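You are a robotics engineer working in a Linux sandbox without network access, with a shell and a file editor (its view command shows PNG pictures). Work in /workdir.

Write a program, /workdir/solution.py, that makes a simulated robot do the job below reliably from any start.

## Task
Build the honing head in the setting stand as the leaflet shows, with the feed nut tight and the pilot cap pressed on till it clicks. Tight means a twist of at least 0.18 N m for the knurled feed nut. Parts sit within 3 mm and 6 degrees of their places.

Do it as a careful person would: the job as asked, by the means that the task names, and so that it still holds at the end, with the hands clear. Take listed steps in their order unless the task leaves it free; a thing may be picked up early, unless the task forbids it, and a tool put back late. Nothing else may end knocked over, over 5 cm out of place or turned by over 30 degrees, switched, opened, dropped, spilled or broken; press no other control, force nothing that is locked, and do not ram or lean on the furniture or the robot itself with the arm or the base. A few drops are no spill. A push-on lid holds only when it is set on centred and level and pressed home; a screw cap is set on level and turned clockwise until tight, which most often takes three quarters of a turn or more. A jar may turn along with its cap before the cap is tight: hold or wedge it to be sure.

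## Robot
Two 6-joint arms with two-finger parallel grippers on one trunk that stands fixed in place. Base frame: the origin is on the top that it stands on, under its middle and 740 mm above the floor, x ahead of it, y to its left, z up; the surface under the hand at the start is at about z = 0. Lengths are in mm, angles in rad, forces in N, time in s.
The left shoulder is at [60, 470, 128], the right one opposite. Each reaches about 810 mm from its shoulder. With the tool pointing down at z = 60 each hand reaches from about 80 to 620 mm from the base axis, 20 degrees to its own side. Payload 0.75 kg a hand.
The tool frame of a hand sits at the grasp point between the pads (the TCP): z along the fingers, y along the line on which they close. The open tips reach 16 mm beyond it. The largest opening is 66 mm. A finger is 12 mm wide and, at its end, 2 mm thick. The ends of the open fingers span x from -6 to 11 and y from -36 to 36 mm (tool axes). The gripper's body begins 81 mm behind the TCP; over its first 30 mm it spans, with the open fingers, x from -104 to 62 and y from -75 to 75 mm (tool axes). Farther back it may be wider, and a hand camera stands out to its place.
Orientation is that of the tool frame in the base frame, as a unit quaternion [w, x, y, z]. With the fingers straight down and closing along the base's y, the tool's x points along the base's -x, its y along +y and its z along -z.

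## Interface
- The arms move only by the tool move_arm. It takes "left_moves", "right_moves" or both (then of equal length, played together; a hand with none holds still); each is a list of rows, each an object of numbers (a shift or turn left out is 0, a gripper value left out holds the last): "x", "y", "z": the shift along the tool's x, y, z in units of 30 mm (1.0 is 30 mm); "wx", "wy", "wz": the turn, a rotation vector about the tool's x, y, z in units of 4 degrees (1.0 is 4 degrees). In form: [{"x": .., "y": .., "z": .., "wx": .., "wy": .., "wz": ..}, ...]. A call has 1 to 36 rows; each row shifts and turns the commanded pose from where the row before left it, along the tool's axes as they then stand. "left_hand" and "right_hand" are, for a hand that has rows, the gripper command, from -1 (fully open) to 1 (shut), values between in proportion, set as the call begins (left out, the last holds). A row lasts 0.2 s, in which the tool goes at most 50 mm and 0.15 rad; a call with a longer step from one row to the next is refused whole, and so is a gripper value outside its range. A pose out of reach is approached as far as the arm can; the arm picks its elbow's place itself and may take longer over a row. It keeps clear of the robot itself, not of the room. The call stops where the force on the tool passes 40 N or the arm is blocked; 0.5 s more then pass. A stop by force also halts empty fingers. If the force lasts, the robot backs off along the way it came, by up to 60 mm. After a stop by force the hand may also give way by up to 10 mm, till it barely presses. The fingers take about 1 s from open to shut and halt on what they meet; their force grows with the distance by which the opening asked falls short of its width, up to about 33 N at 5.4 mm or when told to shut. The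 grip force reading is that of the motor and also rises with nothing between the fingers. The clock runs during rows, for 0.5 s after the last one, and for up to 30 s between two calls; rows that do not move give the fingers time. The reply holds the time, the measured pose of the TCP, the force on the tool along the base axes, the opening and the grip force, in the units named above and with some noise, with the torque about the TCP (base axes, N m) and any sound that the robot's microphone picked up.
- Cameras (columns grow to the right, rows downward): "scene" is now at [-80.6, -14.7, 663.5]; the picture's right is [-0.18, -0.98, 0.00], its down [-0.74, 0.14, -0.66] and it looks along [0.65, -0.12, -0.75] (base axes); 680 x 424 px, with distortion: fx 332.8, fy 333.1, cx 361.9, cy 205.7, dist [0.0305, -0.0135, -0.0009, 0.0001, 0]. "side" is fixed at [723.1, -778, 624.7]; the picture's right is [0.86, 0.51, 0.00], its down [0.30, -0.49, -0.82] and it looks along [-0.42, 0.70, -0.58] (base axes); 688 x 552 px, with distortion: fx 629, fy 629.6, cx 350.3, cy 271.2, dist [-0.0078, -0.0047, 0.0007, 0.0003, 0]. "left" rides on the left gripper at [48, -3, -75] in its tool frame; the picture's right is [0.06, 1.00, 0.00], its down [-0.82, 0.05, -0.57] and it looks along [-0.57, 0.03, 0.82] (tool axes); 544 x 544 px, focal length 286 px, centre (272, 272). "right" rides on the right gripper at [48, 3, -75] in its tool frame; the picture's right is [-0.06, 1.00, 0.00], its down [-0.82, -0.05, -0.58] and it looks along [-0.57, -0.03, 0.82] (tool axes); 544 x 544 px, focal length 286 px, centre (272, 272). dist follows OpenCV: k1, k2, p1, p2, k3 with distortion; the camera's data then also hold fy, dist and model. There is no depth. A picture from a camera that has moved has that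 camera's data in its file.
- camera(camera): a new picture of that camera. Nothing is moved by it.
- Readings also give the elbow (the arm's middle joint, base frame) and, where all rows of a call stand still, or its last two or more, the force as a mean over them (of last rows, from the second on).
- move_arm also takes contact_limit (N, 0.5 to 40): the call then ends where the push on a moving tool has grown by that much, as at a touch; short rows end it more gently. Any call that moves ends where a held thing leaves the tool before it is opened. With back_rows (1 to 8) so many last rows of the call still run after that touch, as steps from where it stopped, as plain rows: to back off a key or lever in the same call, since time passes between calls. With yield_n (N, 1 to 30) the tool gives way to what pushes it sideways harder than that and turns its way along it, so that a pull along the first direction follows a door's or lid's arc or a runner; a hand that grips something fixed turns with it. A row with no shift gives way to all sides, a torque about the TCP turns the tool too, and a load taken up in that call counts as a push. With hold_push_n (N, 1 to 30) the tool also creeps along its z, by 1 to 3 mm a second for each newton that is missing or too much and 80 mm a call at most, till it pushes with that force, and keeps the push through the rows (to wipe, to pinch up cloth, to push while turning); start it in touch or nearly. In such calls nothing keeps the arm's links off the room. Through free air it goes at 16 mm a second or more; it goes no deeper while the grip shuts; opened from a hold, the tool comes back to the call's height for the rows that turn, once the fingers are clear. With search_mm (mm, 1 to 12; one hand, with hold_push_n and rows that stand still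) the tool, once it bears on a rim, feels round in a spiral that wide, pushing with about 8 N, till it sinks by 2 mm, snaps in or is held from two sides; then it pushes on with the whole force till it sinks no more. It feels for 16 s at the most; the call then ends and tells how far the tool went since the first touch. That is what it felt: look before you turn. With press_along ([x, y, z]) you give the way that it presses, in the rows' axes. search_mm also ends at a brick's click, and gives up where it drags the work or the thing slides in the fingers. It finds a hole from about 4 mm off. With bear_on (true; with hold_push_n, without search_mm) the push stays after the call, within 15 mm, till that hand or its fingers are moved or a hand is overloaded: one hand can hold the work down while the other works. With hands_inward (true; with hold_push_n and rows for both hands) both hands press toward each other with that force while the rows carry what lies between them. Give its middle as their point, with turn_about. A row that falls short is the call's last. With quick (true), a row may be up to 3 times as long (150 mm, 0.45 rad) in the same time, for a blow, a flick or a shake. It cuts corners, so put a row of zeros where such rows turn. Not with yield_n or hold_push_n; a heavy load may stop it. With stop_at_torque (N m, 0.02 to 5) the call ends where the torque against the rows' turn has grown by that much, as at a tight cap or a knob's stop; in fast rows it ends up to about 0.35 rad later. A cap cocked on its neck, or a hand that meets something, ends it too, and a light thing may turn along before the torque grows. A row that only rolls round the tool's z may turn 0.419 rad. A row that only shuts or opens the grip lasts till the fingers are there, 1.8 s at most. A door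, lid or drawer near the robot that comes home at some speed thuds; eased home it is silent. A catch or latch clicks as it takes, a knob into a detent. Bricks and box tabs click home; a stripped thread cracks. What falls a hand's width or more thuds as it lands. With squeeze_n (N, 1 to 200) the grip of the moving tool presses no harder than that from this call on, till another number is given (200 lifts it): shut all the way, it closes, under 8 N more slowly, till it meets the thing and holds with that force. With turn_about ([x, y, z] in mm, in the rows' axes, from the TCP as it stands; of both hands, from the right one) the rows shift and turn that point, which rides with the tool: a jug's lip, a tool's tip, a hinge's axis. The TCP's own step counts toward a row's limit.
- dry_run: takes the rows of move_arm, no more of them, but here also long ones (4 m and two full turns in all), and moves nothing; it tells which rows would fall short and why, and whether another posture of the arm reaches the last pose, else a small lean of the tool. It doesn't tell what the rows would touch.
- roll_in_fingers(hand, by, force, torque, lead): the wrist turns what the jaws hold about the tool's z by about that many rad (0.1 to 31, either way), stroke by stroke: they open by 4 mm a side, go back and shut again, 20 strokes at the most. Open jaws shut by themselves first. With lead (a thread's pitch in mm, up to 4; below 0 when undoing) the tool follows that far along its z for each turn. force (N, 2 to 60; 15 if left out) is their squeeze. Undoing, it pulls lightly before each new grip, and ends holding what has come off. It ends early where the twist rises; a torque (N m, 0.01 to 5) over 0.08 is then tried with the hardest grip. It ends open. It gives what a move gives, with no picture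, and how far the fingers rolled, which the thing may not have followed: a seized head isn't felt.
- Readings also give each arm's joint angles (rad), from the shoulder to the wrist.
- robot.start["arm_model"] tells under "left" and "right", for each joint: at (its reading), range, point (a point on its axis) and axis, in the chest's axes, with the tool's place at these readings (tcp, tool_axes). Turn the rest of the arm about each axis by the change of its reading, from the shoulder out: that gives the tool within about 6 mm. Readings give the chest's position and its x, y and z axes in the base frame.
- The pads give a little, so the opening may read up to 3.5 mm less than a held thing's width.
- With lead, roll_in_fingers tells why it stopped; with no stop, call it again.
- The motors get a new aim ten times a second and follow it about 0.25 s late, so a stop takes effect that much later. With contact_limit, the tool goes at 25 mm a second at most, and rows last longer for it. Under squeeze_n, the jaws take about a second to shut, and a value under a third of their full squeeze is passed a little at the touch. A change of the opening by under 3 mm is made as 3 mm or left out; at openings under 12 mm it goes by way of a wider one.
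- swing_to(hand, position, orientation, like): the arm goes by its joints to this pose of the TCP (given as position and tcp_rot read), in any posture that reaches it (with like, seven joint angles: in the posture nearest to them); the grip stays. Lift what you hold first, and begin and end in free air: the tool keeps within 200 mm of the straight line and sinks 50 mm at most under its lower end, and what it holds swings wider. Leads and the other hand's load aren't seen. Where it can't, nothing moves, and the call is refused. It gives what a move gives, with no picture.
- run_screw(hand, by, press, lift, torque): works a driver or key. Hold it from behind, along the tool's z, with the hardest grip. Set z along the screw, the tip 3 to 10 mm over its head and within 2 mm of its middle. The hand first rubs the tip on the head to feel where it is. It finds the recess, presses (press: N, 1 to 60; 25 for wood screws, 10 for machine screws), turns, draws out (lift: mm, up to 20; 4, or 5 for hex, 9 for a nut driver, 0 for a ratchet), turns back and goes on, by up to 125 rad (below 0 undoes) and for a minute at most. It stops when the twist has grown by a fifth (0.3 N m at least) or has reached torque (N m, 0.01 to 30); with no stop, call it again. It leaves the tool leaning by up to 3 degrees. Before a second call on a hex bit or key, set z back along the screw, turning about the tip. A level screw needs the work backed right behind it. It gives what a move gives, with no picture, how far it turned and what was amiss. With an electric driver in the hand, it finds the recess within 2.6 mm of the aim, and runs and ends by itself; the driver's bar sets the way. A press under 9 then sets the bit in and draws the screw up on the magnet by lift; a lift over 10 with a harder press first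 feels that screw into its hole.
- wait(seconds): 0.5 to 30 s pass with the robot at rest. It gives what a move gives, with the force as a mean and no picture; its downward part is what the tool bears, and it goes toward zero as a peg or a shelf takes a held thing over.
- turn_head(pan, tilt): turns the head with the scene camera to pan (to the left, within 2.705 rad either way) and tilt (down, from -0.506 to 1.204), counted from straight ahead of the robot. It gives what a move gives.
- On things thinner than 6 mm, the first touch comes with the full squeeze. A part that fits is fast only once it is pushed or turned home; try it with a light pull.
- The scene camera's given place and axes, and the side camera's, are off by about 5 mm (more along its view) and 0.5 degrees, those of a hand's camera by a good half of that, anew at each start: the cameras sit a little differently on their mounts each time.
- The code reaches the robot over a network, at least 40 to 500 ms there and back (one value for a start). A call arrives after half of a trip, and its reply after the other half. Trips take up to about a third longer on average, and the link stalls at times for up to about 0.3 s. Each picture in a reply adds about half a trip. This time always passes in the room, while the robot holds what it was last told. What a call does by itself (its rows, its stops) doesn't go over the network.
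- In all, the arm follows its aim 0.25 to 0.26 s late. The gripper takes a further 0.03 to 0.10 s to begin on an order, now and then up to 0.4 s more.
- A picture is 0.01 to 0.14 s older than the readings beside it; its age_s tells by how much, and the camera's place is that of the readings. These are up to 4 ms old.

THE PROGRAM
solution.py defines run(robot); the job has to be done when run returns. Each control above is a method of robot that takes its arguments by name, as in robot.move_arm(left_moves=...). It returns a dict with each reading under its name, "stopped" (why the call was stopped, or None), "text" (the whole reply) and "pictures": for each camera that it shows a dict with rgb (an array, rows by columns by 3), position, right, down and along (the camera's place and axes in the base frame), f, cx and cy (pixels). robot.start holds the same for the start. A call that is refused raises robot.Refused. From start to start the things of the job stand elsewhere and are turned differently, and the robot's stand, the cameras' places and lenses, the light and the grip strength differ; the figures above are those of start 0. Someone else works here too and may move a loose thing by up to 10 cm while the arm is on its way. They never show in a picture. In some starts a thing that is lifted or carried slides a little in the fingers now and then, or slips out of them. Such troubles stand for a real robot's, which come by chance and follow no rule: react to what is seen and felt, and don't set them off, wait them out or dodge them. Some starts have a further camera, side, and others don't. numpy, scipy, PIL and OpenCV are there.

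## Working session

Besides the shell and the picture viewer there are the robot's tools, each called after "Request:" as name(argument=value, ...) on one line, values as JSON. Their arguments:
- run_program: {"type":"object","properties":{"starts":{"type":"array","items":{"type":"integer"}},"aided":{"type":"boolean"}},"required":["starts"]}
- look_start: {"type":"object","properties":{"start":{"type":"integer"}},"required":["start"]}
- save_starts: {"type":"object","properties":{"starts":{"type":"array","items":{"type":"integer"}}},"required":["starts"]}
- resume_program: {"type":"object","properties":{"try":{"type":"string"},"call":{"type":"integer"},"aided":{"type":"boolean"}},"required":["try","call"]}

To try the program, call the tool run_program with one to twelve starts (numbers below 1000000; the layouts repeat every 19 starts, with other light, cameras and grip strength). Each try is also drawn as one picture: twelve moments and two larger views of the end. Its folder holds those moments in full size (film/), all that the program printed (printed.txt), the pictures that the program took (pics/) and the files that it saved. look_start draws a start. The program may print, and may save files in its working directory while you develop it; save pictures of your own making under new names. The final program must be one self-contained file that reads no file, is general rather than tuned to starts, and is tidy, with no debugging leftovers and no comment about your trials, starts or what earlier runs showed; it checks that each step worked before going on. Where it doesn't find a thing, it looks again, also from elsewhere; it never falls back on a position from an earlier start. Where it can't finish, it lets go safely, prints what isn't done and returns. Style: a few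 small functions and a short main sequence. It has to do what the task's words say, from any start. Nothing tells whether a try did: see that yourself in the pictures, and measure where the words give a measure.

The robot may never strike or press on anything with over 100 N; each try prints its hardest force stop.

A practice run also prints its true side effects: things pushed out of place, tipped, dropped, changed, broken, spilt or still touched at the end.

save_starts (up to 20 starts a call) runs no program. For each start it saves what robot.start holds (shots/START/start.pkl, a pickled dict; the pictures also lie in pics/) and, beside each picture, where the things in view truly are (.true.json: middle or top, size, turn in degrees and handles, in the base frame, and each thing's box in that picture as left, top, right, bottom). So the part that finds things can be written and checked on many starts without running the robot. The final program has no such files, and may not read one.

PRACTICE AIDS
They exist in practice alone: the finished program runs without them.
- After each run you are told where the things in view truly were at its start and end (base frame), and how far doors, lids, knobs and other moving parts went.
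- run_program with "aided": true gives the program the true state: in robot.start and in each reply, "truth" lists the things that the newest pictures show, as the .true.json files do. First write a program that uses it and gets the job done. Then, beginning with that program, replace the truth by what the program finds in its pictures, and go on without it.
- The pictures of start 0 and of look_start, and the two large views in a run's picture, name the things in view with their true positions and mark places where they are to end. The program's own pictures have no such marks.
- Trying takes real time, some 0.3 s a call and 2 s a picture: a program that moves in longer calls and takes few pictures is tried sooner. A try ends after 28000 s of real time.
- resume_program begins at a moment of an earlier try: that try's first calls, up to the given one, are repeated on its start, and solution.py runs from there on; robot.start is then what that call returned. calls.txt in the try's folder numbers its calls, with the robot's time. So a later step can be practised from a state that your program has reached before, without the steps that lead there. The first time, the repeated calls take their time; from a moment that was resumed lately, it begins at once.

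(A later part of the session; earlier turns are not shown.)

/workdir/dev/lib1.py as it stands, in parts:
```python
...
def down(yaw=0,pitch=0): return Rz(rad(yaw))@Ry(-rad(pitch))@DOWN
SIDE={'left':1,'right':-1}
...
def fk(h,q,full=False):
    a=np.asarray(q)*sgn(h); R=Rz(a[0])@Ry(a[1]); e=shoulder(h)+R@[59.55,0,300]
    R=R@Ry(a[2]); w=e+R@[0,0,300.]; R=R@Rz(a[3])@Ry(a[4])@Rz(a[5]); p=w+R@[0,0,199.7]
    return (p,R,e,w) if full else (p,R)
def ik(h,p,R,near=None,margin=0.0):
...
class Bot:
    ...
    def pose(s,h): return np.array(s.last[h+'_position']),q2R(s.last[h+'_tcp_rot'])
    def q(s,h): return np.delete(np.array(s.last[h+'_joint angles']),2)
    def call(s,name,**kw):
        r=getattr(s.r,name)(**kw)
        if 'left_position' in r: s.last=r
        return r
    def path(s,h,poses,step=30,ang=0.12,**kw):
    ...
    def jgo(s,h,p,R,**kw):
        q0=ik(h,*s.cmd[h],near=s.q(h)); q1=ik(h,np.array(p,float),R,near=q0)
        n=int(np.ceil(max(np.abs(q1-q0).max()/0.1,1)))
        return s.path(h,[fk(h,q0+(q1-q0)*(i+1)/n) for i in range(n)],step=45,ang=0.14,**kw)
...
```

```bash
cd /workdir; cat dev/lib1.py; cat dev/vis.py
```

```text
import numpy as np, cv2, pickle, time
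from scipy.spatial.transform import Rotation as Rot
np.set_printoptions(precision=2, suppress=True, linewidth=170)
def q2R(q): return Rot.from_quat([q[1],q[2],q[3],q[0]]).as_matrix()
def R2q(R):
    q=Rot.from_matrix(R).as_quat(); return [float(q[3]),float(q[0]),float(q[1]),float(q[2])]
def rv(v): return cv2.Rodrigues(np.asarray(v,float))[0]
def lg(R): return Rot.from_matrix(R).as_rotvec()
def Rz(a): return rv([0,0,a])
def Ry(a): return rv([0,a,0])
def Rx(a): return rv([a,0,0])
rad=np.radians
DOWN=np.diag([-1.,1,-1])
def down(yaw=0,pitch=0): return Rz(rad(yaw))@Ry(-rad(pitch))@DOWN
SIDE={'left':1,'right':-1}
LO=np.array([-3.05,-1.81,0.035,-3.05,-1.83,-3.05]); HI=np.array([3.05,1.22,3.1,3.05,2.19,3.05])
def sgn(h): s=-SIDE[h]; return np.array([s,1,1,s,1,s])
def shoulder(h): return np.array([60.,470*SIDE[h],128])
def fk(h,q,full=False):
    a=np.asarray(q)*sgn(h); R=Rz(a[0])@Ry(a[1]); e=shoulder(h)+R@[59.55,0,300]
    R=R@Ry(a[2]); w=e+R@[0,0,300.]; R=R@Rz(a[3])@Ry(a[4])@Rz(a[5]); p=w+R@[0,0,199.7]
    return (p,R,e,w) if full else (p,R)
def ik(h,p,R,near=None,margin=0.0):
    w=p-199.7*R[:,2]-shoulder(h); a1=np.arctan2(w[1],w[0]); r=np.hypot(w[0],w[1]); D=np.hypot(r,w[2])
    L1=np.hypot(59.55,300); off=np.arctan2(59.55,300); c=(D*D-L1*L1-9e4)/(600*L1)
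    if abs(c)>=1: return None
    g=np.arccos(c); a2=np.arctan2(r,w[2])-np.arctan2(300*np.sin(g),L1+300*c)-off; a3=g+off
    M=(Rz(a1)@Ry(a2+a3)).T@R; sols=[]
    for s in (1,-1):
        a5=s*np.arccos(np.clip(M[2,2],-1,1)); a4=np.arctan2(s*M[1,2],s*M[0,2]); a6=np.arctan2(s*M[2,1],-s*M[2,0])
        q=np.array([a1,a2,a3,a4,a5,a6])*sgn(h)
        if np.all(q>LO+margin) and np.all(q<HI-margin): sols.append(q)
    if not sols: return None
    if near is None: return min(sols,key=lambda q:abs(q[3]))
    return min(sols,key=lambda q:np.abs(q-near).sum())
CAMP={'left':np.array([48.,-3,-75]),'right':np.array([48.,3,-75])}
HANDPTS=np.array([[x,y,z] for x in(-6,11) for y in(-36,36) for z in (16,)]+[[x,y,z] for x in(-30,62) for y in(-75,75) for z in(-81,-111)]+[[-104,y,z] for y in(-25,25) for z in (-81,-150)]+[[0,0,-200]],float)
def view_pose(h,target,az,el,d,flip=False,alpha=15):
    """camera looks along azimuth az, el degrees down, the target alpha above the axis"""
    look=np.array([np.cos(rad(el))*np.cos(rad(az)),np.cos(rad(el))*np.sin(rad(az)),-np.sin(rad(el))])
    tz=el+(35-alpha)*(-1 if flip else 1)
    R=down(az,90-tz)
    if flip: R=R@Rz(np.pi)
    return np.asarray(target)-look*d-R@CAMP[h],R
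class Bot:
    def __init__(s,robot):
        s.r=robot; s.last=robot.start; s.log=[]; s.txt=open('log.txt','w')
        s.cmd={h:s.pose(h) for h in SIDE}
        s.truth0=robot.start.get('truth')
    def say(s,*a): print(*a,file=s.txt,flush=True)
    def thing(s,name,T=None): return [t for t in (T or s.truth0) if name in t['name']]
    def pose(s,h): return np.array(s.last[h+'_position']),q2R(s.last[h+'_tcp_rot'])
    def q(s,h): return np.delete(np.array(s.last[h+'_joint angles']),2)
    def call(s,name,**kw):
        r=getattr(s.r,name)(**kw)
        if 'left_position' in r: s.last=r
        return r
    def path(s,h,poses,step=30,ang=0.12,**kw):
        p0,R0=s.cmd[h]; rows=[]
        for p1,R1 in poses:
            p1=np.array(p1,float)
            w=lg(R0.T@R1); n=int(max(1,np.ceil(np.linalg.norm(p1-p0)/step),np.ceil(np.linalg.norm(w)/ang))); R=R0
            for i in range(n):
                d=R.T@(p1-p0)/n/30; a=np.degrees(w/n)/4
                rows.append(dict(zip(('x','y','z','wx','wy','wz'),map(float,(*d,*a))))); R=R@rv(w/n)
            p0,R0=p1,R1
        for i in range(0,len(rows),36):
            r=s.call('move_arm',**{h+'_moves':rows[i:i+36]},**kw)
            if r['stopped']: break
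        s.cmd[h]=(p0,R0) if not r['stopped'] else s.pose(h)
        p,R=s.pose(h)
        s.say('go',h,p0,'err',p-p0,np.degrees(lg(R@R0.T)),'F',r[h+'_ft_force'],'open',r[h+'_opening'],r['stopped'],'t',r['time'],extra(r))
        return r
    def go(s,h,p,R,**kw): return s.path(h,[(p,R)],**kw)
    def jgo(s,h,p,R,**kw):
        q0=ik(h,*s.cmd[h],near=s.q(h)); q1=ik(h,np.array(p,float),R,near=q0)
        n=int(np.ceil(max(np.abs(q1-q0).max()/0.1,1)))
        return s.path(h,[fk(h,q0+(q1-q0)*(i+1)/n) for i in range(n)],step=45,ang=0.14,**kw)
    def swing(s,h,p,R):
        q=ik(h,np.array(p,float),R)
        r=s.call('swing_to',hand=h,position=list(map(float,p)),orientation=R2q(R),like=list(map(float,np.insert(q,2,0))))
        s.cmd[h]=(np.array(p,float),R); s.say('swing',h,p,s.pose(h)[0]-p,r['stopped']); return r
    def grip(s,h,mm,n=2,**kw):
        r=s.call('move_arm',**{h+'_moves':[{}]*n,h+'_hand':float(np.clip(1-2*mm/66,-1,1))},**kw)
        s.say('grip',h,mm,r[h+'_opening'],r[h+'_grasp_force'],r['stopped'],r['time'],extra(r)); return r
    def snap(s,cam,name):
        r=s.r.camera(camera=cam)
        pic=r['pictures'][cam]
        s.log.append(dict(name=name,cam=cam,pic=pic,state={k:v for k,v in s.last.items() if k not in('pictures',)},truth=r.get('truth')))
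        return r
    def save(s):
        pickle.dump(s.log,open('log.pkl','wb'))
def extra(r):
    std=('time','left_p','left_t','left_f','left_o','left_g','left_j','left_e','right_p','right_t','right_f','right_o','right_g','right_j','right_e','chest','head','left joints','right joints')
    return ' | '.join(l for l in r['text'].split('\n') if not l.startswith(std))
def orbit(b,h,name,c,views,top=200):
    for az,el,d in views:
        best=None
        for flip in (False,True):
            p,R=view_pose(h,c,az,el,d,flip); q=ik(h,p,R,margin=0.05)
            if q is None or (p+HANDPTS@R.T)[:,2].min()<18: continue
            cost=abs(q[3])+0.3*abs(q[5])+(5 if abs(q[4])<0.25 else 0)
            if best is None or cost<best[0]: best=(cost,p,R)
        if best is None: b.say('skip',name,az,el,d); continue
        _,p,R=best
        try:
            p0,R0=b.cmd[h]
            pt=np.array([p0[0],p0[1],max(top,p0[2])])
            while ik(h,pt,R0,margin=0.03) is None: pt[2]-=5
            b.go(h,pt,R0)
            pt=np.array([p[0],p[1],max(top,p[2])])
            while ik(h,pt,R,margin=0.03) is None: pt[2]-=5
            b.swing(h,pt,R); b.go(h,p,R); b.call('wait',seconds=0.5); b.snap(h,name)
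        except Exception as e: b.say('fail',name,az,el,d,repr(e))
import numpy as np, cv2
from scipy.spatial.transform import Rotation
from scipy.spatial import ConvexHull, cKDTree
def rv(v): return cv2.Rodrigues(np.asarray(v,float))[0]
def lg(R): return Rotation.from_matrix(R).as_rotvec()
def frame(p=(0,0,0),R=np.eye(3)):
    T=np.eye(4); T[:3,:3]=R; T[:3,3]=p; return T
def inv(T): return frame(-T[:3,:3].T@T[:3,3],T[:3,:3].T)
def app(T,P): return np.asarray(P,float)@T[:3,:3].T+T[:3,3]
def twist(v): return frame(v[:3],rv(v[3:]))
def untwist(T): return np.r_[T[:3,3],lg(T[:3,:3])]
def yawed(p,a): return frame(p,rv([0,0,a]))

class Shape:
    def __init__(s,step=1.5):
        s.step=step; s.pts=np.zeros((0,3)); s.tan=np.zeros((0,3)); s.flanks=[]; s.solids=[]; s.tag=[]; s.ne=0; s.counts=None
    def line(s,a,b):
        a,b=np.array(a,float),np.array(b,float); L=np.linalg.norm(b-a); n=s.count(max(1,round((L-1)/s.step)))
        t=(b-a)/L; u=0.5+(np.arange(n)+0.5)/n*(L-1)
        s.add(a+u[:,None]*t,np.tile(t,(n,1))); return s
    def count(s,n):
        if Shape.replay is not None: return next(Shape.replay)
        Shape.rec.append(n); return n
    replay=None; rec=[]
    def add(s,p,t): s.pts=np.r_[s.pts,p]; s.tan=np.r_[s.tan,t]
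    def chain(s,xy,z,closed=True):
        for i in range(len(xy)-(not closed)): s.line([*xy[i],z],[*xy[(i+1)%len(xy)],z])
        return s
    def ring(s,r,z,c=(0,0),a0=0,a1=2*np.pi):
        n=s.count(max(6,round(r*(a1-a0)/s.step))); a=a0+(np.arange(n)+0.5)/n*(a1-a0)
        s.add(np.c_[c[0]+r*np.cos(a),c[1]+r*np.sin(a),np.full(n,z)],np.c_[-np.sin(a),np.cos(a),np.zeros(n)]); return s
    def solid(s,P):
        eq=ConvexHull(P).equations; _,i=np.unique(np.round(eq,5),axis=0,return_index=True); s.solids.append(eq[i]); return s
    def box(s,x0,x1,y0,y1,z0,z1,edges='tbv'):
        xy=[(x0,y0),(x1,y0),(x1,y1),(x0,y1)]
        if 't' in edges: s.chain(xy,z1)
        if 'b' in edges: s.chain(xy,z0)
        if 'v' in edges:
            for p in xy: s.line([*p,z0],[*p,z1])
        return s.solid([[*p,z] for p in xy for z in (z0,z1)])
    def rod(s,r0,r1,z0,z1,edges='tbv',c=(0,0)):
        if 't' in edges: s.ring(r1,z1,c)
        if 'b' in edges: s.ring(r0,z0,c)
        if 'v' in edges: s.flank((*c,z0),(*c,z1),r0,r1)
        a=np.arange(24)*np.pi/12
        return s.solid([[c[0]+r*np.cos(t),c[1]+r*np.sin(t),z] for r,z in((r0,z0),(r1,z1)) for t in a])
    def flank(s,a,b,r0,r1):
        a,b=np.array(a,float),np.array(b,float); L=np.linalg.norm(b-a); n=s.count(max(1,round(L/s.step)))
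        s.flanks.append((a,(b-a)/L,r0,(r1-r0)/L,(np.arange(n)+0.5)/n*L)); return s
    def outline(s,eye):
        P,T=[s.pts],[s.tan]
        for a,u,r0,k,at in s.flanks:
            h=(eye-a)@u; e=eye-a-h*u; d=max(np.linalg.norm(e),1e-6); c=np.clip((r0+k*h)/d,-1,1)
            for sg in (1,-1):
                n=(c*e+sg*np.sqrt(1-c*c)*np.cross(u,e))/d; t=u+k*n
                P.append(a+n*r0+at[:,None]*t); T.append(np.tile(t*(abs(c)<0.97),(len(at),1)))
        return np.vstack(P),np.vstack(T)
    def hides(s,P,eye,shrink=0.12):
        out=np.zeros(len(P),bool); D=eye-P
        for eq in s.solids:
            a=P@eq[:,:3].T+eq[:,3]+shrink; b=D@eq[:,:3].T; b[np.abs(b)<1e-9]=1e-9; t=-a/b
            out|=np.maximum(np.where(b<0,t,-1).max(1),0)<np.minimum(np.where(b>0,t,2).min(1),1)
        return out

class View:
    def __init__(s,pic):
        s.rgb=pic['rgb']; s.pic=pic
        u,_,vt=np.linalg.svd(np.c_[pic['right'],pic['down'],pic['along']]); s.read=frame(pic['position'],u@vt)
        s.f=pic['f']; s.c=np.array([pic['cx'],pic['cy']])-0.5
        img=s.rgb.astype(np.float32)
        if 'dist' in pic:
            K=np.array([[pic['f'],0,s.c[0]],[0,pic['fy'],s.c[1]],[0,0,1]]); K2=K.copy(); K2[1,1]=s.f
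            img=cv2.undistort(img,K,np.asarray(pic['dist'],float),None,K2)
        s.img=img; g=cv2.GaussianBlur(img,(0,0),0.6)
        s.gx=cv2.Scharr(g,-1,1,0)/32; s.gy=cv2.Scharr(g,-1,0,1)/32
    def px(s,P): return P[...,:2]/P[...,2:]*s.f+s.c
    def edges(s,uv,n,reach):
        t=np.arange(-reach,reach+0.01,0.5); g=0
        for side in (-1,0,1):
            m=(uv[:,None]+n[:,None]*t[None,:,None]+side*n[:,None,::-1]*[1,-1]).astype(np.float32)
            g=g+cv2.remap(s.gx,m,None,cv2.INTER_CUBIC)*n[:,None,:1]+cv2.remap(s.gy,m,None,cv2.INTER_CUBIC)*n[:,None,1:]
        return t,np.sqrt((g*g).mean(-1))/3

def visible(view,scene,k,crowd=1.8):
    """scene: list of (shape, T_cam_obj). Returns mask, points, uv, normals for item k"""
    shape,T=scene[k]; P,Tn=shape.outline(inv(T)[:3,3]); Pc=app(T,P); tc=Tn@T[:3,:3].T
    uv=view.px(Pc); d=view.px(Pc+0.1*tc)-uv; L=np.linalg.norm(d,axis=1); H,W=view.img.shape[:2]
    ok=(Pc[:,2]>20)&(L>0.025*view.f/np.maximum(Pc[:,2],20))&(uv>4).all(1)&(uv<[W-5,H-5]).all(1)
    n=d[:,::-1]*[1,-1]/np.maximum(L,1e-9)[:,None]
    for j,(sh,Tj) in enumerate(scene):
        i=np.flatnonzero(ok); Ti=inv(Tj); ok[i]=~sh.hides(app(Ti,Pc[i]),Ti[:3,3],0.12 if j==k else -0.7)
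    i=np.flatnonzero(ok)
    if len(i)>1 and crowd:
        pr=cKDTree(uv[i]).query_pairs(3.0,output_type='ndarray'); a,b=i[pr[:,0]],i[pr[:,1]]
        off=np.abs(((uv[a]-uv[b])*n[a]).sum(1)); bad=(off>0.6)&(off<crowd)&(np.abs((n[a]*n[b]).sum(1))>0.9)
        ok[a[bad]]=False; ok[b[bad]]=False
    return ok,P,uv,n
def match(view,uv,n,sigma,floor=1.5):
    t,g=view.edges(uv,n,np.ceil(2.5*sigma+1))
    peak=(g[:,1:-1]>=g[:,:-2])&(g[:,1:-1]>g[:,2:])&(g[:,1:-1]>floor)
    score=np.where(peak,np.minimum(g[:,1:-1],25)*np.exp(-0.5*(t[1:-1]/sigma)**2),0); j=score.argmax(1); r=np.arange(len(j))
    a,b,c=g[r,j],g[r,j+1],g[r,j+2]
    return t[j+1]+0.25*(a-c)/np.minimum(a-2*b+c,-1e-6),np.where(score[r,j]>0,b/(b+5),0)
def draw(view,scene,ks,sc=3,box=None,gamma=0.7):
    us=[]
    for k in ks:
        ok,P,uv,n=visible(view,scene,k,0); us.append(uv[ok])
    u=np.vstack(us); H,W=view.img.shape[:2]
    if box is None:
        lo=np.maximum(u.min(0)-10,0).astype(int); hi=np.minimum(u.max(0)+10,[W,H]).astype(int)
    else: lo,hi=np.array(box[:2]),np.array(box[2:])
    if sc>50: sc=sc/(hi-lo).max()
    im=(255*(np.clip(view.img[lo[1]:hi[1],lo[0]:hi[0],::-1],0,255)/255)**gamma).astype(np.uint8)
    im=cv2.resize(im,None,fx=sc,fy=sc,interpolation=cv2.INTER_CUBIC)
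    for uu,col in zip(us,[(0,0,255),(0,255,0),(255,0,255),(255,255,0)]*9):
        for p in (uu-lo+0.5)*sc-0.5: cv2.circle(im,(int(p[0]*16),int(p[1]*16)),14,col,-1,cv2.LINE_AA,4)
    return im
```

```bash
cd /workdir; cat dev/geo.py; cat dev/sheet.py; cat dev/crop.py; cat dev/k4.py
```

```text
from vis import *
from sheet import load,sheet,lab
np.set_printoptions(precision=2, suppress=True, linewidth=170)
def coarse(view,scene,k,reach=40,rots=(0,)):
    """2D shift search of the outline; returns pixel shift"""
    ok,P,uv,n=visible(view,scene,k,0); uv,n=uv[ok],n[ok]
    i=np.arange(0,len(uv),max(1,len(uv)//150)); uv,n=uv[i],n[i]
    pad=reach+2; S=np.zeros((2*reach+1,)*2)
    gx=cv2.copyMakeBorder(view.gx,pad,pad,pad,pad,0); gy=cv2.copyMakeBorder(view.gy,pad,pad,pad,pad,0)
    for (u,v),nn in zip(np.round(uv).astype(int),n):
        sl=np.s_[v+2:v+2*reach+3,u+2:u+2*reach+3]
        a=np.linalg.norm(gx[sl]*nn[0]+gy[sl]*nn[1],axis=-1); b=np.linalg.norm(gx[sl]*nn[1]-gy[sl]*nn[0],axis=-1)
        e=np.maximum(a-b,0); S+=e/(e+8)
    S=cv2.GaussianBlur(S,(0,0),1.2); y,x=np.unravel_index(S.argmax(),S.shape)
    return np.array([x-reach,y-reach]),S.max()/len(uv)
def shift(view,T,d):
    z=T[2,3]; return frame([d[0]*z/view.f,d[1]*z/view.f,0])@T
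def calib(build,d0,free,views,Ts,sig=(4,3,2,2,1.5,1,1,1,1),psig=(10,0.05),fixdims=2):
    """build(d)->Shape; Ts: T_cam_obj for each view"""
    d=dict(d0); Ts=[T.copy() for T in Ts]; T0=[T.copy() for T in Ts]
    for it,sg in enumerate(sig):
        Shape.replay=None; Shape.rec=[]; sh=build(d); rec=list(Shape.rec); fr=free if it>=fixdims else []
        alts=[]
        for k in fr:
            Shape.replay=iter(rec); alts.append(build({**d,k:d[k]+0.01}))
        Shape.replay=None
        N=len(fr)+6*len(views); H=np.zeros((N,N)); g=np.zeros(N); rms=[]
        for vi,(v,T) in enumerate(zip(views,Ts)):
            ok,P,uv,n=visible(v,[(sh,T)],0); r,w=match(v,uv[ok],n[ok],sg); P=P[ok]; n=n[ok]; uv=uv[ok]
            w=w/(1+(r/(0.4*sg))**2); J=np.zeros((len(r),N)); eye=inv(T)[:3,3]
            for j,a in enumerate(alts): J[:,j]=((v.px(app(T,a.outline(eye)[0][ok]))-uv)*n).sum(1)/0.01
            o=len(fr)+6*vi
            for j in range(6): J[:,o+j]=((v.px(app(T@twist(np.eye(6)[j]*1e-4),P))-uv)*n).sum(1)/1e-4
            H+=J.T@(J*w[:,None]); g+=J.T@(w*r); rms.append(np.sqrt((w*r*r).sum()/w.sum()))
            pw=1/np.repeat(psig,3)**2; H[o:o+6,o:o+6]+=np.diag(pw); g[o:o+6]+=pw*untwist(inv(T)@T0[vi])
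        for j,k in enumerate(fr): H[j,j]+=0.3; g[j]+=0.3*(d0[k]-d[k])
        x=np.linalg.solve(H,g)
        for j,k in enumerate(fr): d[k]+=x[j]
        for vi in range(len(views)): Ts[vi]=Ts[vi]@twist(x[len(fr)+6*vi:][:6])
    sd=np.sqrt(np.diag(np.linalg.inv(H)))*0.5
    print('  '.join('%s %.2f(%.2f)'%(k,d[k],sd[j]) for j,k in enumerate(fr)),'rms',np.array(rms))
    return d,Ts
def refine(v,sh,T,sig=(6,4,3,2,1.5,1),psig=(10,0.05),others=()):
    T0=T.copy()
    for sg in sig:
        ok,P,uv,n=visible(v,[(sh,T)]+list(others),0); r,w0=match(v,uv[ok],n[ok],sg); P=P[ok]; n=n[ok]; uv=uv[ok]
        w=w0/(1+(r/(0.6*sg))**2); J=np.stack([((v.px(app(T@twist(np.eye(6)[j]*1e-4),P))-uv)*n).sum(1)/1e-4 for j in range(6)],1)
        pw=sg**2/np.repeat(psig,3)**2*5
        T=T@twist(np.linalg.solve(J.T@(J*w[:,None])+np.diag(pw),J.T@(w*r)+pw*untwist(inv(T)@T0)))
    return T,(w0*np.exp(-0.5*(r/0.7)**2)).mean()
def find(v,sh,T,reach=60,tries=8,spread=(6,0.04)):
    rng=np.random.default_rng(0); best=(None,-1)
    for i in range(tries):
        t=rng.normal(size=6)*np.repeat(spread,3)*(i>0); T1=T@twist(t)
        if i>tries//2: T1=best[0]@twist(t)
        d,_=coarse(v,[(sh,T1)],0,reach); T1=shift(v,T1,d); d,_=coarse(v,[(sh,T1)],0,15); c=refine(v,sh,shift(v,T1,d),sig=(8,6,4,3,2,1.5,1))
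        if c[1]>best[1]: best=c
    return best
def camerr(V,Ts,W):
    for v,T in zip(V,Ts):
        C=W@inv(T); print('   ',C[:3,3]-v.read[:3,3],np.degrees(lg(C[:3,:3]@v.read[:3,:3].T)))
def stand(d):
    s=Shape(); b=d['b']; s.box(-b,b,-b,b,d['z0'],d['z1']); k=d['s']
    s.chain([(-k,-k),(k,-k),(k,k),(-k,k)],d['z1'])
    r=d['r']; px,py=d['px']-r,d['py']-r; c=[(-px,-py),(px,-py),(px,py),(-px,py)]
    for i in range(4):
        s.flank((*c[i],d['z0']-r),(*c[i-1],d['z0']-r),r,r); s.flank((*c[i],d['zb']+r),(*c[i-1],d['zb']+r),r,r)
    dirs=np.array([(x,y,z) for x in(-1,0,1) for y in (-1,0,1) for z in (-1,0,1) if x or y or z],float); dirs/=np.linalg.norm(dirs,axis=1)[:,None]
    s.solid(np.vstack([np.array([*p,z])+dirs*r for p in c for z in (d['z0']-r,d['zb']+r)]))
    for x in(-1,1):
        for y in (-1,1): s.ring(d['wr'],d['wz'],(x*d['wx'],y*d['wy'])); s.rod(4.5,4.5,12,d['wz']+4,'',(x*d['wx'],y*d['wy']))
    return s
def body(d):
    s=Shape(1.0); t=d['t']; s.box(-t,t,-t,t,0,d['zf'],'bv'); s.rod(d['rf'],d['rf'],d['zf'],d['zs'],'bv')
    R=d['R']; zt=d['zt']; s.rod(R,R,d['zs'],zt,'v'); n=d['n']; w=d['w']; a=d['a']; b=d['b']; xo=np.sqrt(R*R-n*n); ang=np.arcsin(n/R)
    for k in range(4):
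        M=rv([0,0,k*np.pi/2])[:2,:2]
        s.chain(np.array([(xo,-n),(b,-n),(b,-w),(a,-w),(a,w),(b,w),(b,n),(xo,n)])@M.T,zt,False)
        s.ring(d['Rt'],zt,a0=k*np.pi/2+ang,a1=(k+1)*np.pi/2-ang)
        for sg in (1,-1): p=M@[xo,sg*n]; s.line([*p,d['zs']],[*p,zt])
        s.line([*(M@[xo,n]),d['zs']],[*(M@[xo,-n]),d['zs']])
    s.ring(d['bore'],zt); s.rod(d['r1'],d['r1'],zt,d['z1'],'v'); s.rod(d['r2'],d['r2'],d['z1'],d['z2'],'vtb'); s.rod(d['r3'],d['r3'],d['z2'],d['z3'],'vt')
    return s
def add_stone(s,d,y=0,z0=0,sx=1):
    x0,x1,x2,x3=[sx*d[k] for k in('x0','x1','x2','x3')]; w,n,m=d['w'],d['n'],d['m']; H=z0+d['H']; za=z0+d['za']
    xy=[(x0,-w),(x1,-w),(x1,-n),(x2,-n),(x2,n),(x1,n),(x1,w),(x0,w)]; xy=[(a,b+y) for a,b in xy]
    s.chain(xy,H)
    for i in (0,1,6,7): s.line([*xy[i],z0],[*xy[i],H])
    for i in (3,4): s.line([*xy[i],z0],[*xy[i],H])
    s.box(x0,x1,y-w,y+w,z0,H,''); s.box(x0,x2,y-n,y+n,z0,H,'')
    s.box(x2,x3,y-m,y+m,z0,za,'t')
    for sg in(1,-1): s.line([x3,y+sg*m,z0],[x3,y+sg*m,za])
def rack(d,stones=(0,1,2,3)):
    s=Shape(1.5); s.box(-d['rx'],d['rx'],-d['ry'],d['ry'],0,d['rz'])
    for k in range(4):
        y=-75+50*k; a,b=d['px'],d['py']; s.chain([(-a,y-b),(a,y-b),(a,y+b),(-a,y+b)],d['rz'])
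    for sg in(1,-1):
        s.box(-d['ex'],d['ex'],sg*d['ry'],sg*d['ey'],0,d['ez'],'t'); s.ring(d['br'],d['bz'],(0,sg*d['by']))
    for k in stones: add_stone(s,d,-75+50*k,6,-1)
    return s
def holder(d):
    s=Shape(1.5); p=d['p']; s.box(-p,p,-p,p,0,d['pz']); b=d['b']; s.box(-b,b,-b,b,d['pz'],d['bz']); k=d['s']; s.chain([(-k,-k),(k,-k),(k,k),(-k,k)],d['bz'])
    for sg in(1,-1): s.box(-d['ex'],d['ex'],sg*p,sg*d['ey'],0,d['ez'],'t')
    return s
def strip(d):
    s=Shape(2); s.box(-d['rx'],d['rx'],-d['ry'],d['ry'],0,d['rz'])
    for sg in(1,-1): s.box(-d['ex'],d['ex'],sg*d['ry'],sg*d['ey'],0,d['ez'],'t')
    s.rod(d['r1'],d['r1'],d['rz'],d['h1'],'tv',(0,d['y1'])); s.rod(d['r2'],d['r2'],d['rz'],d['h2'],'tv',(0,d['y2']))
    s.rod(13,13,18,24,'tbv',(0,d['y0'])); s.rod(d['r0'],d['r0'],d['rz'],18,'bv',(0,d['y0']))
    return s
def fingers(d,g):
    s=Shape(1.0)
    for sg in(1,-1):
        P=lambda x,y,z:np.array([x,sg*(g/2+y),z])
        fi,ni,no,fo=P(d['xa'],d['y0'],16),P(d['xb'],d['y0'],16),P(d['xb'],d['t'],16),P(d['xa'],d['t'],16)
        Fi,Ni,No,Fo=P(d['xA'],d['yi'],-24),P(d['xB'],d['yi'],-24),P(d['xB'],d['yo'],-24),P(d['xA'],d['yo'],-24)
        s.line(fi,ni).line(fi,Fi).line(no,No).line(ni,no)
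        s.solid([fi,ni,no,fo,Fi,Ni,No,Fo])
    return s
def q2R(q): return Rotation.from_quat([q[1],q[2],q[3],q[0]]).as_matrix()
def tool(st,h): return frame(st[h+'_position'],q2R(st[h+'_tcp_rot']))
DS=dict(b=24,z0=12,z1=38,s=9.8,px=50,py=60,zb=-2,r=3,wr=6,wz=13.2,wx=37,wy=47)
DR=dict(rx=20,ry=100,rz=26,px=7,py=7,ex=11.8,ey=122.6,ez=3.5,br=4.2,bz=6.7,by=112,x0=-5.8,x1=-2.85,x2=0.14,x3=5.65,w=5.9,n=3.4,m=3.5,H=62,za=50.7)
DF=dict(xa=-0.95,xb=9.04,y0=0,t=1.3,xA=-15.36,xB=16.91,yi=3.97,yo=19.5)
DB=dict(t=8,zf=26,rf=21,zs=32.5,R=21,Rt=20.2,zt=86,n=3.83,w=6.3,a=11.6,b=15.25,bore=9.65,r1=3.8,z1=121.5,r2=3.9,z2=136.5,r3=3,z3=156)
def mount(st,h):
    v=View(st['pictures'][h]); T=inv(v.read)@tool(st,h); sh=fingers(DF,st[h+'_opening']); d,_=coarse(v,[(sh,T)],0,20)
    T1,sc=refine(v,sh,shift(v,T,d*0.8),psig=(6,0.006),sig=(8,6,4,3,2,1.5,1,1)); return inv(T),inv(T1)
import sys,pickle,cv2,numpy as np,glob
def load(run):
    if "_" in str(run):
        a,b=str(run).split("_"); return pickle.load(open(f"/workdir/runs/{int(a):03d}_start{b}/log.pkl","rb"))
    return pickle.load(open(glob.glob(f'/workdir/runs/{int(run):03d}_*/log.pkl')[0],'rb'))
def proj(pic,P):
    d=np.asarray(P,float)-pic['position']; z=d@pic['along']
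    return np.stack([pic['cx']+pic['f']*(d@pic['right'])/z,pic['cy']+pic['f']*(d@pic['down'])/z],-1)
def sheet(ims,cols,out='/workdir/pics/m1.png'):
    H=max(i.shape[0] for i in ims);W=max(i.shape[1] for i in ims)
    ims=[cv2.copyMakeBorder(i,0,H-i.shape[0],0,W-i.shape[1],0) for i in ims]
    while len(ims)%cols: ims.append(ims[0]*0)
    cv2.imwrite(out,np.vstack([np.hstack(ims[i:i+cols]) for i in range(0,len(ims),cols)]))
def bgr(e,gamma=1.0): return (255*(e['pic']['rgb'][...,::-1]/255.)**gamma).astype(np.uint8).copy()
def lab(im,t): im=np.ascontiguousarray(im); cv2.putText(im,str(t),(4,16),0,0.55,(0,255,255),2); return im
if __name__=='__main__':
    L=load(sys.argv[1]); idx=eval(sys.argv[2]) if len(sys.argv)>2 and sys.argv[2]!='all' else range(len(L))
    sc=float(sys.argv[3]) if len(sys.argv)>3 else 0.7
    ims=[lab(cv2.resize(bgr(L[i],0.8),None,fx=sc,fy=sc,interpolation=cv2.INTER_AREA if sc<1 else cv2.INTER_CUBIC),f"{i} {L[i]['name']}") for i in idx]
    sheet(ims,min(len(ims),max(1,int(1650/ims[0].shape[1]))))
import sys
from sheet import *
# crop.py run scale gamma  i,x,y,w,h[,rot] ...
L=load(sys.argv[1]); sc=float(sys.argv[2]); g=float(sys.argv[3]); ims=[]
for a in sys.argv[4:]:
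    v=list(map(int,a.split(','))); i,x,y,w,h=v[:5]
    im=cv2.resize(bgr(L[i],g)[y:y+h,x:x+w],None,fx=sc,fy=sc,interpolation=cv2.INTER_CUBIC)
    for t in range((x+19)//20*20,x+w,20): cv2.putText(im,str(t),(int((t-x+.5)*sc)-2,10),0,0.35,(255,0,255),1); im[:14,int((t-x+.5)*sc)]=(255,0,255)
    for t in range((y+19)//20*20,y+h,20): cv2.putText(im,str(t),(0,int((t-y+.5)*sc)-2),0,0.35,(255,0,255),1); im[int((t-y+.5)*sc),:14]=(255,0,255)
    ims.append(im)
sheet(ims,max(1,min(len(ims),int(1750/max(i.shape[1] for i in ims)))))
from k3 import *
import k3
k3.SD['ta']=0.6; k3.SD['tl']=3; k3.SD['z']=3
for name,h in(('7_0','right'),('7_12','right'),('7_0','left'),('7_12','left')):
    run(name,h,['off','tl','ta','st'])
    run(name,h,['off','tl','ta','sag','play','st'],False)
    run(name,h,['off','tl','ta','gain','st'],False)
    run(name,h,['off','tl','ta','lin','st'],False)
    run(name,h,['off','tl','ta','sag','play','lin','ang','st'],name=='7_0' and h=='right')
```

```bash
cd /workdir; cat dev/k3.py; cat dev/e5.py; ls runs; ls start0/pics; cat shots/0/pics/000_scene.true.json | head -60
```

```text
import pickle,sys
from lib1 import *
from vis import frame,twist,inv,untwist
from scipy.optimize import least_squares
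OFF=[[0,0,0],[0,0,0],[59.55,0,300],[0,0,200],[0,0,100],[0,0,104.7]]; AX=[2,1,1,2,1,2]
def grav(h,q):
    p,R,e,w=fk(h,q,True); a=q*sgn(h); u=np.array([np.cos(a[0]),np.sin(a[0]),0]); s=shoulder(h)
    c=[(s+e)/2,(e+w)/2,w+R@[-10,0,80]]; m=[0.8,1.0,0.9]; g=np.array([0,0,-9.81e-3])
    R3=Rz(a[0])@Ry(a[1]+a[2]); R4=R3@Rz(a[3]); ax=[None,Rz(a[0])[:,1],Rz(a[0])[:,1],R3[:,2],R4[:,1],R[:,2]]; pt=[None,s,e,w,w,w]; first=[0,0,1,2,2,2]
    return np.array([0]+[sum(np.cross(c[k]-pt[j],m[k]*g)@ax[j] for k in range(first[j],3)) for j in range(1,6)])
def model(h,q,tq,P):
    a=q*sgn(h); a=a+rad(P['off']+P['sag']*tq+P['play']*np.tanh(tq/0.05)+P['gain']*a+P['sin']*np.sin(a)+P['cos']*np.cos(a))
    T=frame(shoulder(h))
    for j in range(6):
        T=T@frame(OFF[j])@twist(np.r_[P['lin'][3*j:3*j+3],rad(P['ang'][3*j:3*j+3])])@frame(R=rv(np.eye(3)[AX[j]]*a[j]))
    return T@frame([0,0,95])@twist(np.r_[P['tl'],rad(P['ta'])])
SZ=dict(off=6,sag=6,play=6,gain=6,sin=6,cos=6,lin=18,ang=18,tl=3,ta=3,st=2)
SD=dict(off=2,sag=1,play=0.5,gain=1,sin=1,cos=1,lin=2,ang=0.5,tl=1,ta=0.3,st=20)
def run(name,h,use,show=True):
    D=[o for o in pickle.load(open(f'kin_{name}.pkl','rb')) if o['h']==h and o['sc']>(0.555 if name=='7_0' or h=='right' else 0.47)]
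    for o in D: o['qr']=ik(h,o['Tr'][:3,3],o['Tr'][:3,:3],o['q']); o['tq']=grav(h,o['qr'])
    def unpack(x):
        P={k:np.zeros(n) for k,n in SZ.items()}; i=0
        for k in use: P[k]=x[i:i+SZ[k]]*SD[k]; i+=SZ[k]
        return P
    def errs(x):
        P=unpack(x); E=[]
        for o in D:
            T=model(h,o['qr'],o['tq'],P); Tt=o['Tt']
            E.append(np.r_[Tt[:3,3]+(np.r_[P['st'],0] if o['name']=='stand' else 0)-T[:3,3],np.degrees(lg(Tt[:3,:3]@T[:3,:3].T))])
        return np.array(E)
    s=least_squares(lambda x:np.r_[(errs(x)/[.5,.5,.5,.2,.2,.2]).ravel(),x],np.zeros(sum(SZ[k] for k in use)),loss='soft_l1',max_nfev=12)
    E=errs(s.x); print(name,h,use,'rms',1.48*np.median(abs(E),0))
    if show:
        for k in use: print('     ',k,unpack(s.x)[k])
    return E,D
if __name__=='__main__':
  for name in('7_0','7_12'):
    for h in('right','left'):
        run(name,h,['off','st'],False); run(name,h,['off','sag','st'],True); run(name,h,['off','sag','play','st'],False); run(name,h,['off','sag','gain','st'],False);  run(name,h,['off','sag','lin','ang','st'],False)
def run(robot):
    b=Bot(robot); rng=np.random.default_rng(1)
    st=b.thing('stone'); rack=np.mean([t['centre'] for t in st],0)*[1,1,0]
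    stand=np.array([rack[0]+10,-100,0])
    b.log.append(dict(name='start',start={k:v for k,v in robot.start.items()},rack=rack,stand=stand))
    for h,o in (('right','left'),('left','right')):
        b.jgo(o,[300,430*SIDE[o],280],down(0))
        n=0
        while n<30:
            tg,name=(stand,'stand') if h=='right' or n%3==2 else (rack,'rack')
            a0=np.degrees(np.arctan2(*(tg-shoulder(h))[1::-1]))
            p,R=view_pose(h,tg+[0,0,25],a0+rng.uniform(-150,150),rng.uniform(35,90),rng.uniform(190,330),False,rng.uniform(10,22))
            q=ik(h,p,R,margin=0.1)
            if q is None or p[2]<105 or abs(q[3])>1.2 or abs(q[4])<0.3 or p[0]>rack[0]+130 or p[0]<120 or (p+HANDPTS@R.T)[:,2].min()<95: continue
            try:
                b.swing(h,p,R); b.call('wait',seconds=0.5); b.snap(h,name); n+=1
                if n%6==0:
                    for d in ([12,0,0],[0,0,0],[-12,0,0],[0,0,0],[0,0,15],[0,0,0]):
                        b.go(h,p+d,R); b.call('wait',seconds=0.5)
                        if not any(d): b.snap(h,name)
            except Exception as e: b.say(repr(e))
    b.save()
002_start2
003_start7
004_start18
005_start6
005_start7
006_start6
007_start0
007_start12
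000_left.json
000_left.png
000_right.json
000_right.png
000_scene.json
000_scene.png
000_side.json
000_side.png
{"time_s": 0.0, "things": [{"name": "head body", "centre": [505.0, 241.0, 78.0], "size": [42.0, 42.0, 156.0], "yaw": 127.0, "tilt": 0, "foot_top_z": [0.0, 156.0], "box": [195, 178, 225, 227]}, {"name": "honing stone", "centre": [340.0, 215.0, 37.0], "size": [12.0, 12.0, 62.0], "yaw": 180.0, "tilt": 0, "foot_top_z": [6.0, 68.0], "box": [212, 260, 224, 276]}, {"name": "honing stone", "centre": [340.0, 165.0, 37.0], "size": [12.0, 12.0, 62.0], "yaw": 180.0, "tilt": 0, "foot_top_z": [6.0, 68.0], "box": [237, 257, 248, 273]}, {"name": "honing stone", "centre": [340.0, 115.0, 37.0], "size": [12.0, 12.0, 62.0], "yaw": 180.0, "tilt": 0, "foot_top_z": [6.0, 68.0], "box": [261, 252, 271, 268]}, {"name": "honing stone", "centre": [340.0, 65.0, 37.0], "size": [12.0, 12.0, 62.0], "yaw": 180.0, "tilt": 0, "foot_top_z": [6.0, 68.0], "box": [285, 249, 294, 265]}, {"name": "expander cone", "centre": [523.0, -49.0, 25.0], "size": [17.0, 17.0, 50.0], "yaw": -18.0, "tilt": 0, "foot_top_z": [0.0, 50.0], "box": [327, 188, 335, 205]}, {"name": "retaining cup", "centre": [201.0, -192.0, 8.0], "size": [45.0, 45.0, 16.0], "yaw": 164.0, "tilt": 0, "foot_top_z": [0.0, 16.0], "box": [408, 291, 431, 314]}, {"name": "feed spring", "centre": [207.0, -298.0, 9.0], "size": [16.0, 16.0, 18.0], "yaw": 45.0, "tilt": 0, "foot_top_z": [0.0, 18.0], "box": [462, 286, 470, 296]}, {"name": "thrust washer", "centre": [450.0, -400.0, 21.0], "size": [26.0, 26.0, 6.0], "yaw": -90.0, "tilt": 0, "foot_top_z": [18.0, 24.0], "box": [463, 195, 474, 203]}, {"name": "knurled feed nut", "centre": [275.0, -502.0, 7.0], "size": [32.0, 32.0, 14.0], "yaw": 81.0, "tilt": 0, "foot_top_z": [0.0, 14.0], "box": [529, 243, 546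, 258]}, {"name": "pilot cap", "centre": [533.0, -90.0, 9.0], "size": [18.0, 18.0, 18.0], "yaw": 147.0, "tilt": 0, "foot_top_z": [0.0, 18.0], "box": [343, 192, 350, 200]}, {"name": "leaflet", "centre": [688.0, -166.0, 133.0], "size": [420.0, 193.0, 265.0], "yaw": -96.0, "tilt": 0, "foot_top_z": [0.0, 265.0], "box": [279, 63, 440, 184]}]}
```

View /workdir/start0/pics/000_scene.png

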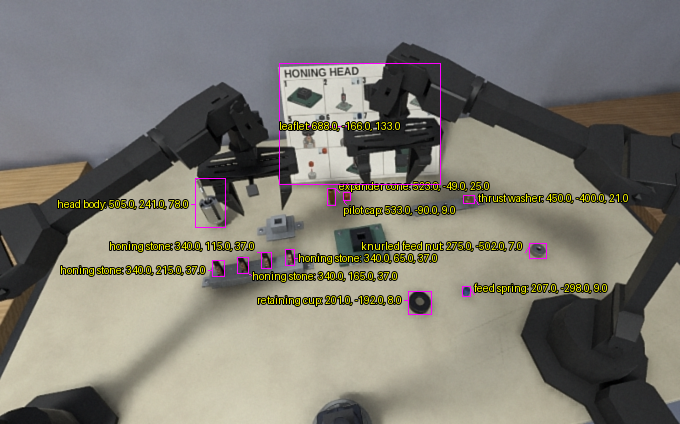

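View /workdir/start0/pics/000_side.png

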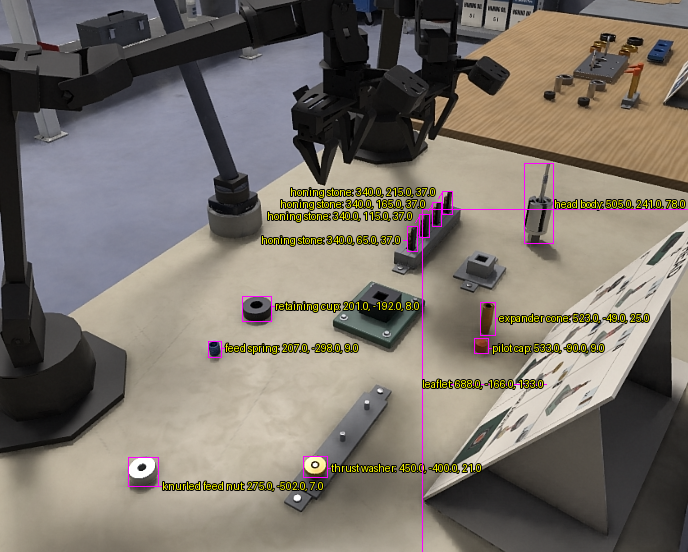

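```bash
cd /workdir; cat > dev/e6.py <<'EOF'
def run(robot):
    b=Bot(robot); D=[]
    t0=time.time()
    def qread(h): return ik(h,*b.pose(h),near=b.q(h))
    def jcmd(h,q,tag,extra_rows=0):
        p,R=fk(h,q); b.path(h,[(p,R)]+[(p,R)]*extra_rows,step=45,ang=0.14)
        D.append((h,tag,b.last['time'],q.copy(),qread(h),np.array(b.last[h+'_ft_force']),np.array(b.last[h+'_torque'])))
    def wait(h,q,s,tag):
        b.call('wait',seconds=s); D.append((h,tag,b.last['time'],q.copy(),qread(h),np.array(b.last[h+'_ft_force']),np.array(b.last[h+'_torque'])))
    for h,p,R in (('left',[300,-60,230],down(-90,40)),('right',[300,-120,230],down(20,0))):
        o='left' if h=='right' else 'right'
        b.jgo(o,[300,430*SIDE[o],280],down(0))
        b.jgo(h,p,R)
        q0=ik(h,np.array(p,float),R,near=b.q(h))
        jcmd(h,q0,'start')
        for s in (0.5,0.5,1,2,5,10): wait(h,q0,s,'creep')
        step=np.array([0.002,0.004,0.005,0.008,0.008,0.008])
        k=0
        for d in [1]*10+[-1]*16+[1]*12:
            k+=d; jcmd(h,q0+step*k,'stair')
        for s in (0.5,0.5,1,2,5): wait(h,q0+step*k,s,'creep')
        for d in (-10,10,-20,20,-10,-3,-3,12,3,3):
            k+=d; jcmd(h,q0+step*k,'jump'); wait(h,q0+step*k,0.5,'creep')
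    pickle.dump(D,open('log.pkl','wb')); print(time.time()-t0, b.last['time']); print(b.last['text'])
EOF
cat dev/lib1.py dev/e6.py > solution.py
```

```text
(no output)
```

Request:
run_program(starts=[0])

```text
start 0: the program ran to its end; ended at 193 s after 144 calls; force stops 0; side effects: none; picture: runs/008_start0/film.png
truly, at the start (base frame, mm): head body middle [505.0, 241.0, 78.0], turned 127.0 degrees; honing stone middle [340.0, 215.0, 37.0], turned 180.0 degrees; honing stone middle [340.0, 165.0, 37.0], turned 180.0 degrees; honing stone middle [340.0, 115.0, 37.0], turned 180.0 degrees; honing stone middle [340.0, 65.0, 37.0], turned 180.0 degrees; expander cone middle [523.0, -49.0, 25.0], turned -18.0 degrees; retaining cup middle [201.0, -192.0, 8.0], turned 164.0 degrees; feed spring middle [207.0, -298.0, 9.0], turned 45.0 degrees; thrust washer middle [450.0, -400.0, 21.0], turned -90.0 degrees; knurled feed nut middle [275.0, -502.0, 7.0], turned 81.0 degrees; pilot cap middle [533.0, -90.0, 9.0], turned 147.0 degrees; leaflet middle [688.0, -166.0, 133.0], turned -96.0 degrees
truly, at the end (base frame, mm): head body middle [505.0, 241.0, 78.0], turned 127.0 degrees; honing stone middle [340.0, 215.0, 37.0], turned 180.0 degrees; honing stone middle [340.0, 165.0, 37.0], turned 180.0 degrees; honing stone middle [340.0, 115.0, 37.0], turned 180.0 degrees; honing stone middle [340.0, 65.0, 37.0], turned 180.0 degrees; expander cone middle [523.0, -49.0, 25.0], turned -18.0 degrees; retaining cup middle [201.0, -192.0, 8.0], turned 164.0 degrees; feed spring middle [207.0, -298.0, 9.0], turned 45.0 degrees; thrust washer middle [450.0, -400.0, 21.0], turned -90.0 degrees; knurled feed nut middle [275.0, -502.0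, 7.0], turned 81.0 degrees; pilot cap middle [533.0, -90.0, 9.0], turned 147.0 degrees; leaflet middle [688.0, -166.0, 133.0], turned -96.0 degrees
317.8834788799286 193.0
time: 193.0
left_position: [297.7, 431.7, 279.8]
left_tcp_rot: [0.0, 0.001, 1.0, -0.01]
left_ft_force: [0.0, 0.3, -0.9]
left_mean force: [0.43, -0.11, -0.01]
left_torque: [0.01, 0.01, -0.02]
left_opening: 65.9
left_grasp_force: 0.0
left_joint angles: [0.145, -0.377, 0.0, 1.778, 0.019, 1.738, 0.147]
left_elbow: [5.0, 477.9, 428.9]
right_position: [276.9, -123.7, 210.6]
right_tcp_rot: [-0.06, -0.151, 0.986, -0.022]
right_ft_force: [1.5, 0.0, 2.1]
right_mean force: [1.27, 0.66, 2.76]
right_torque: [-0.02, -0.04, 0.08]
right_opening: 65.9
right_grasp_force: 0.1
right_joint angles: [0.983, 0.248, 0.0, 1.307, 0.059, 1.7, 0.682]
right_elbow: [133.0, -361.1, 404.0]
chest position: [-0.0, -0.2, 127.9]
chest axes: [[1.0, 0.0, 0.0], [0.0, 1.0, 0.0], [0.0, 0.0, 1.0]]
head pan, tilt: [-0.183, 0.846]
```

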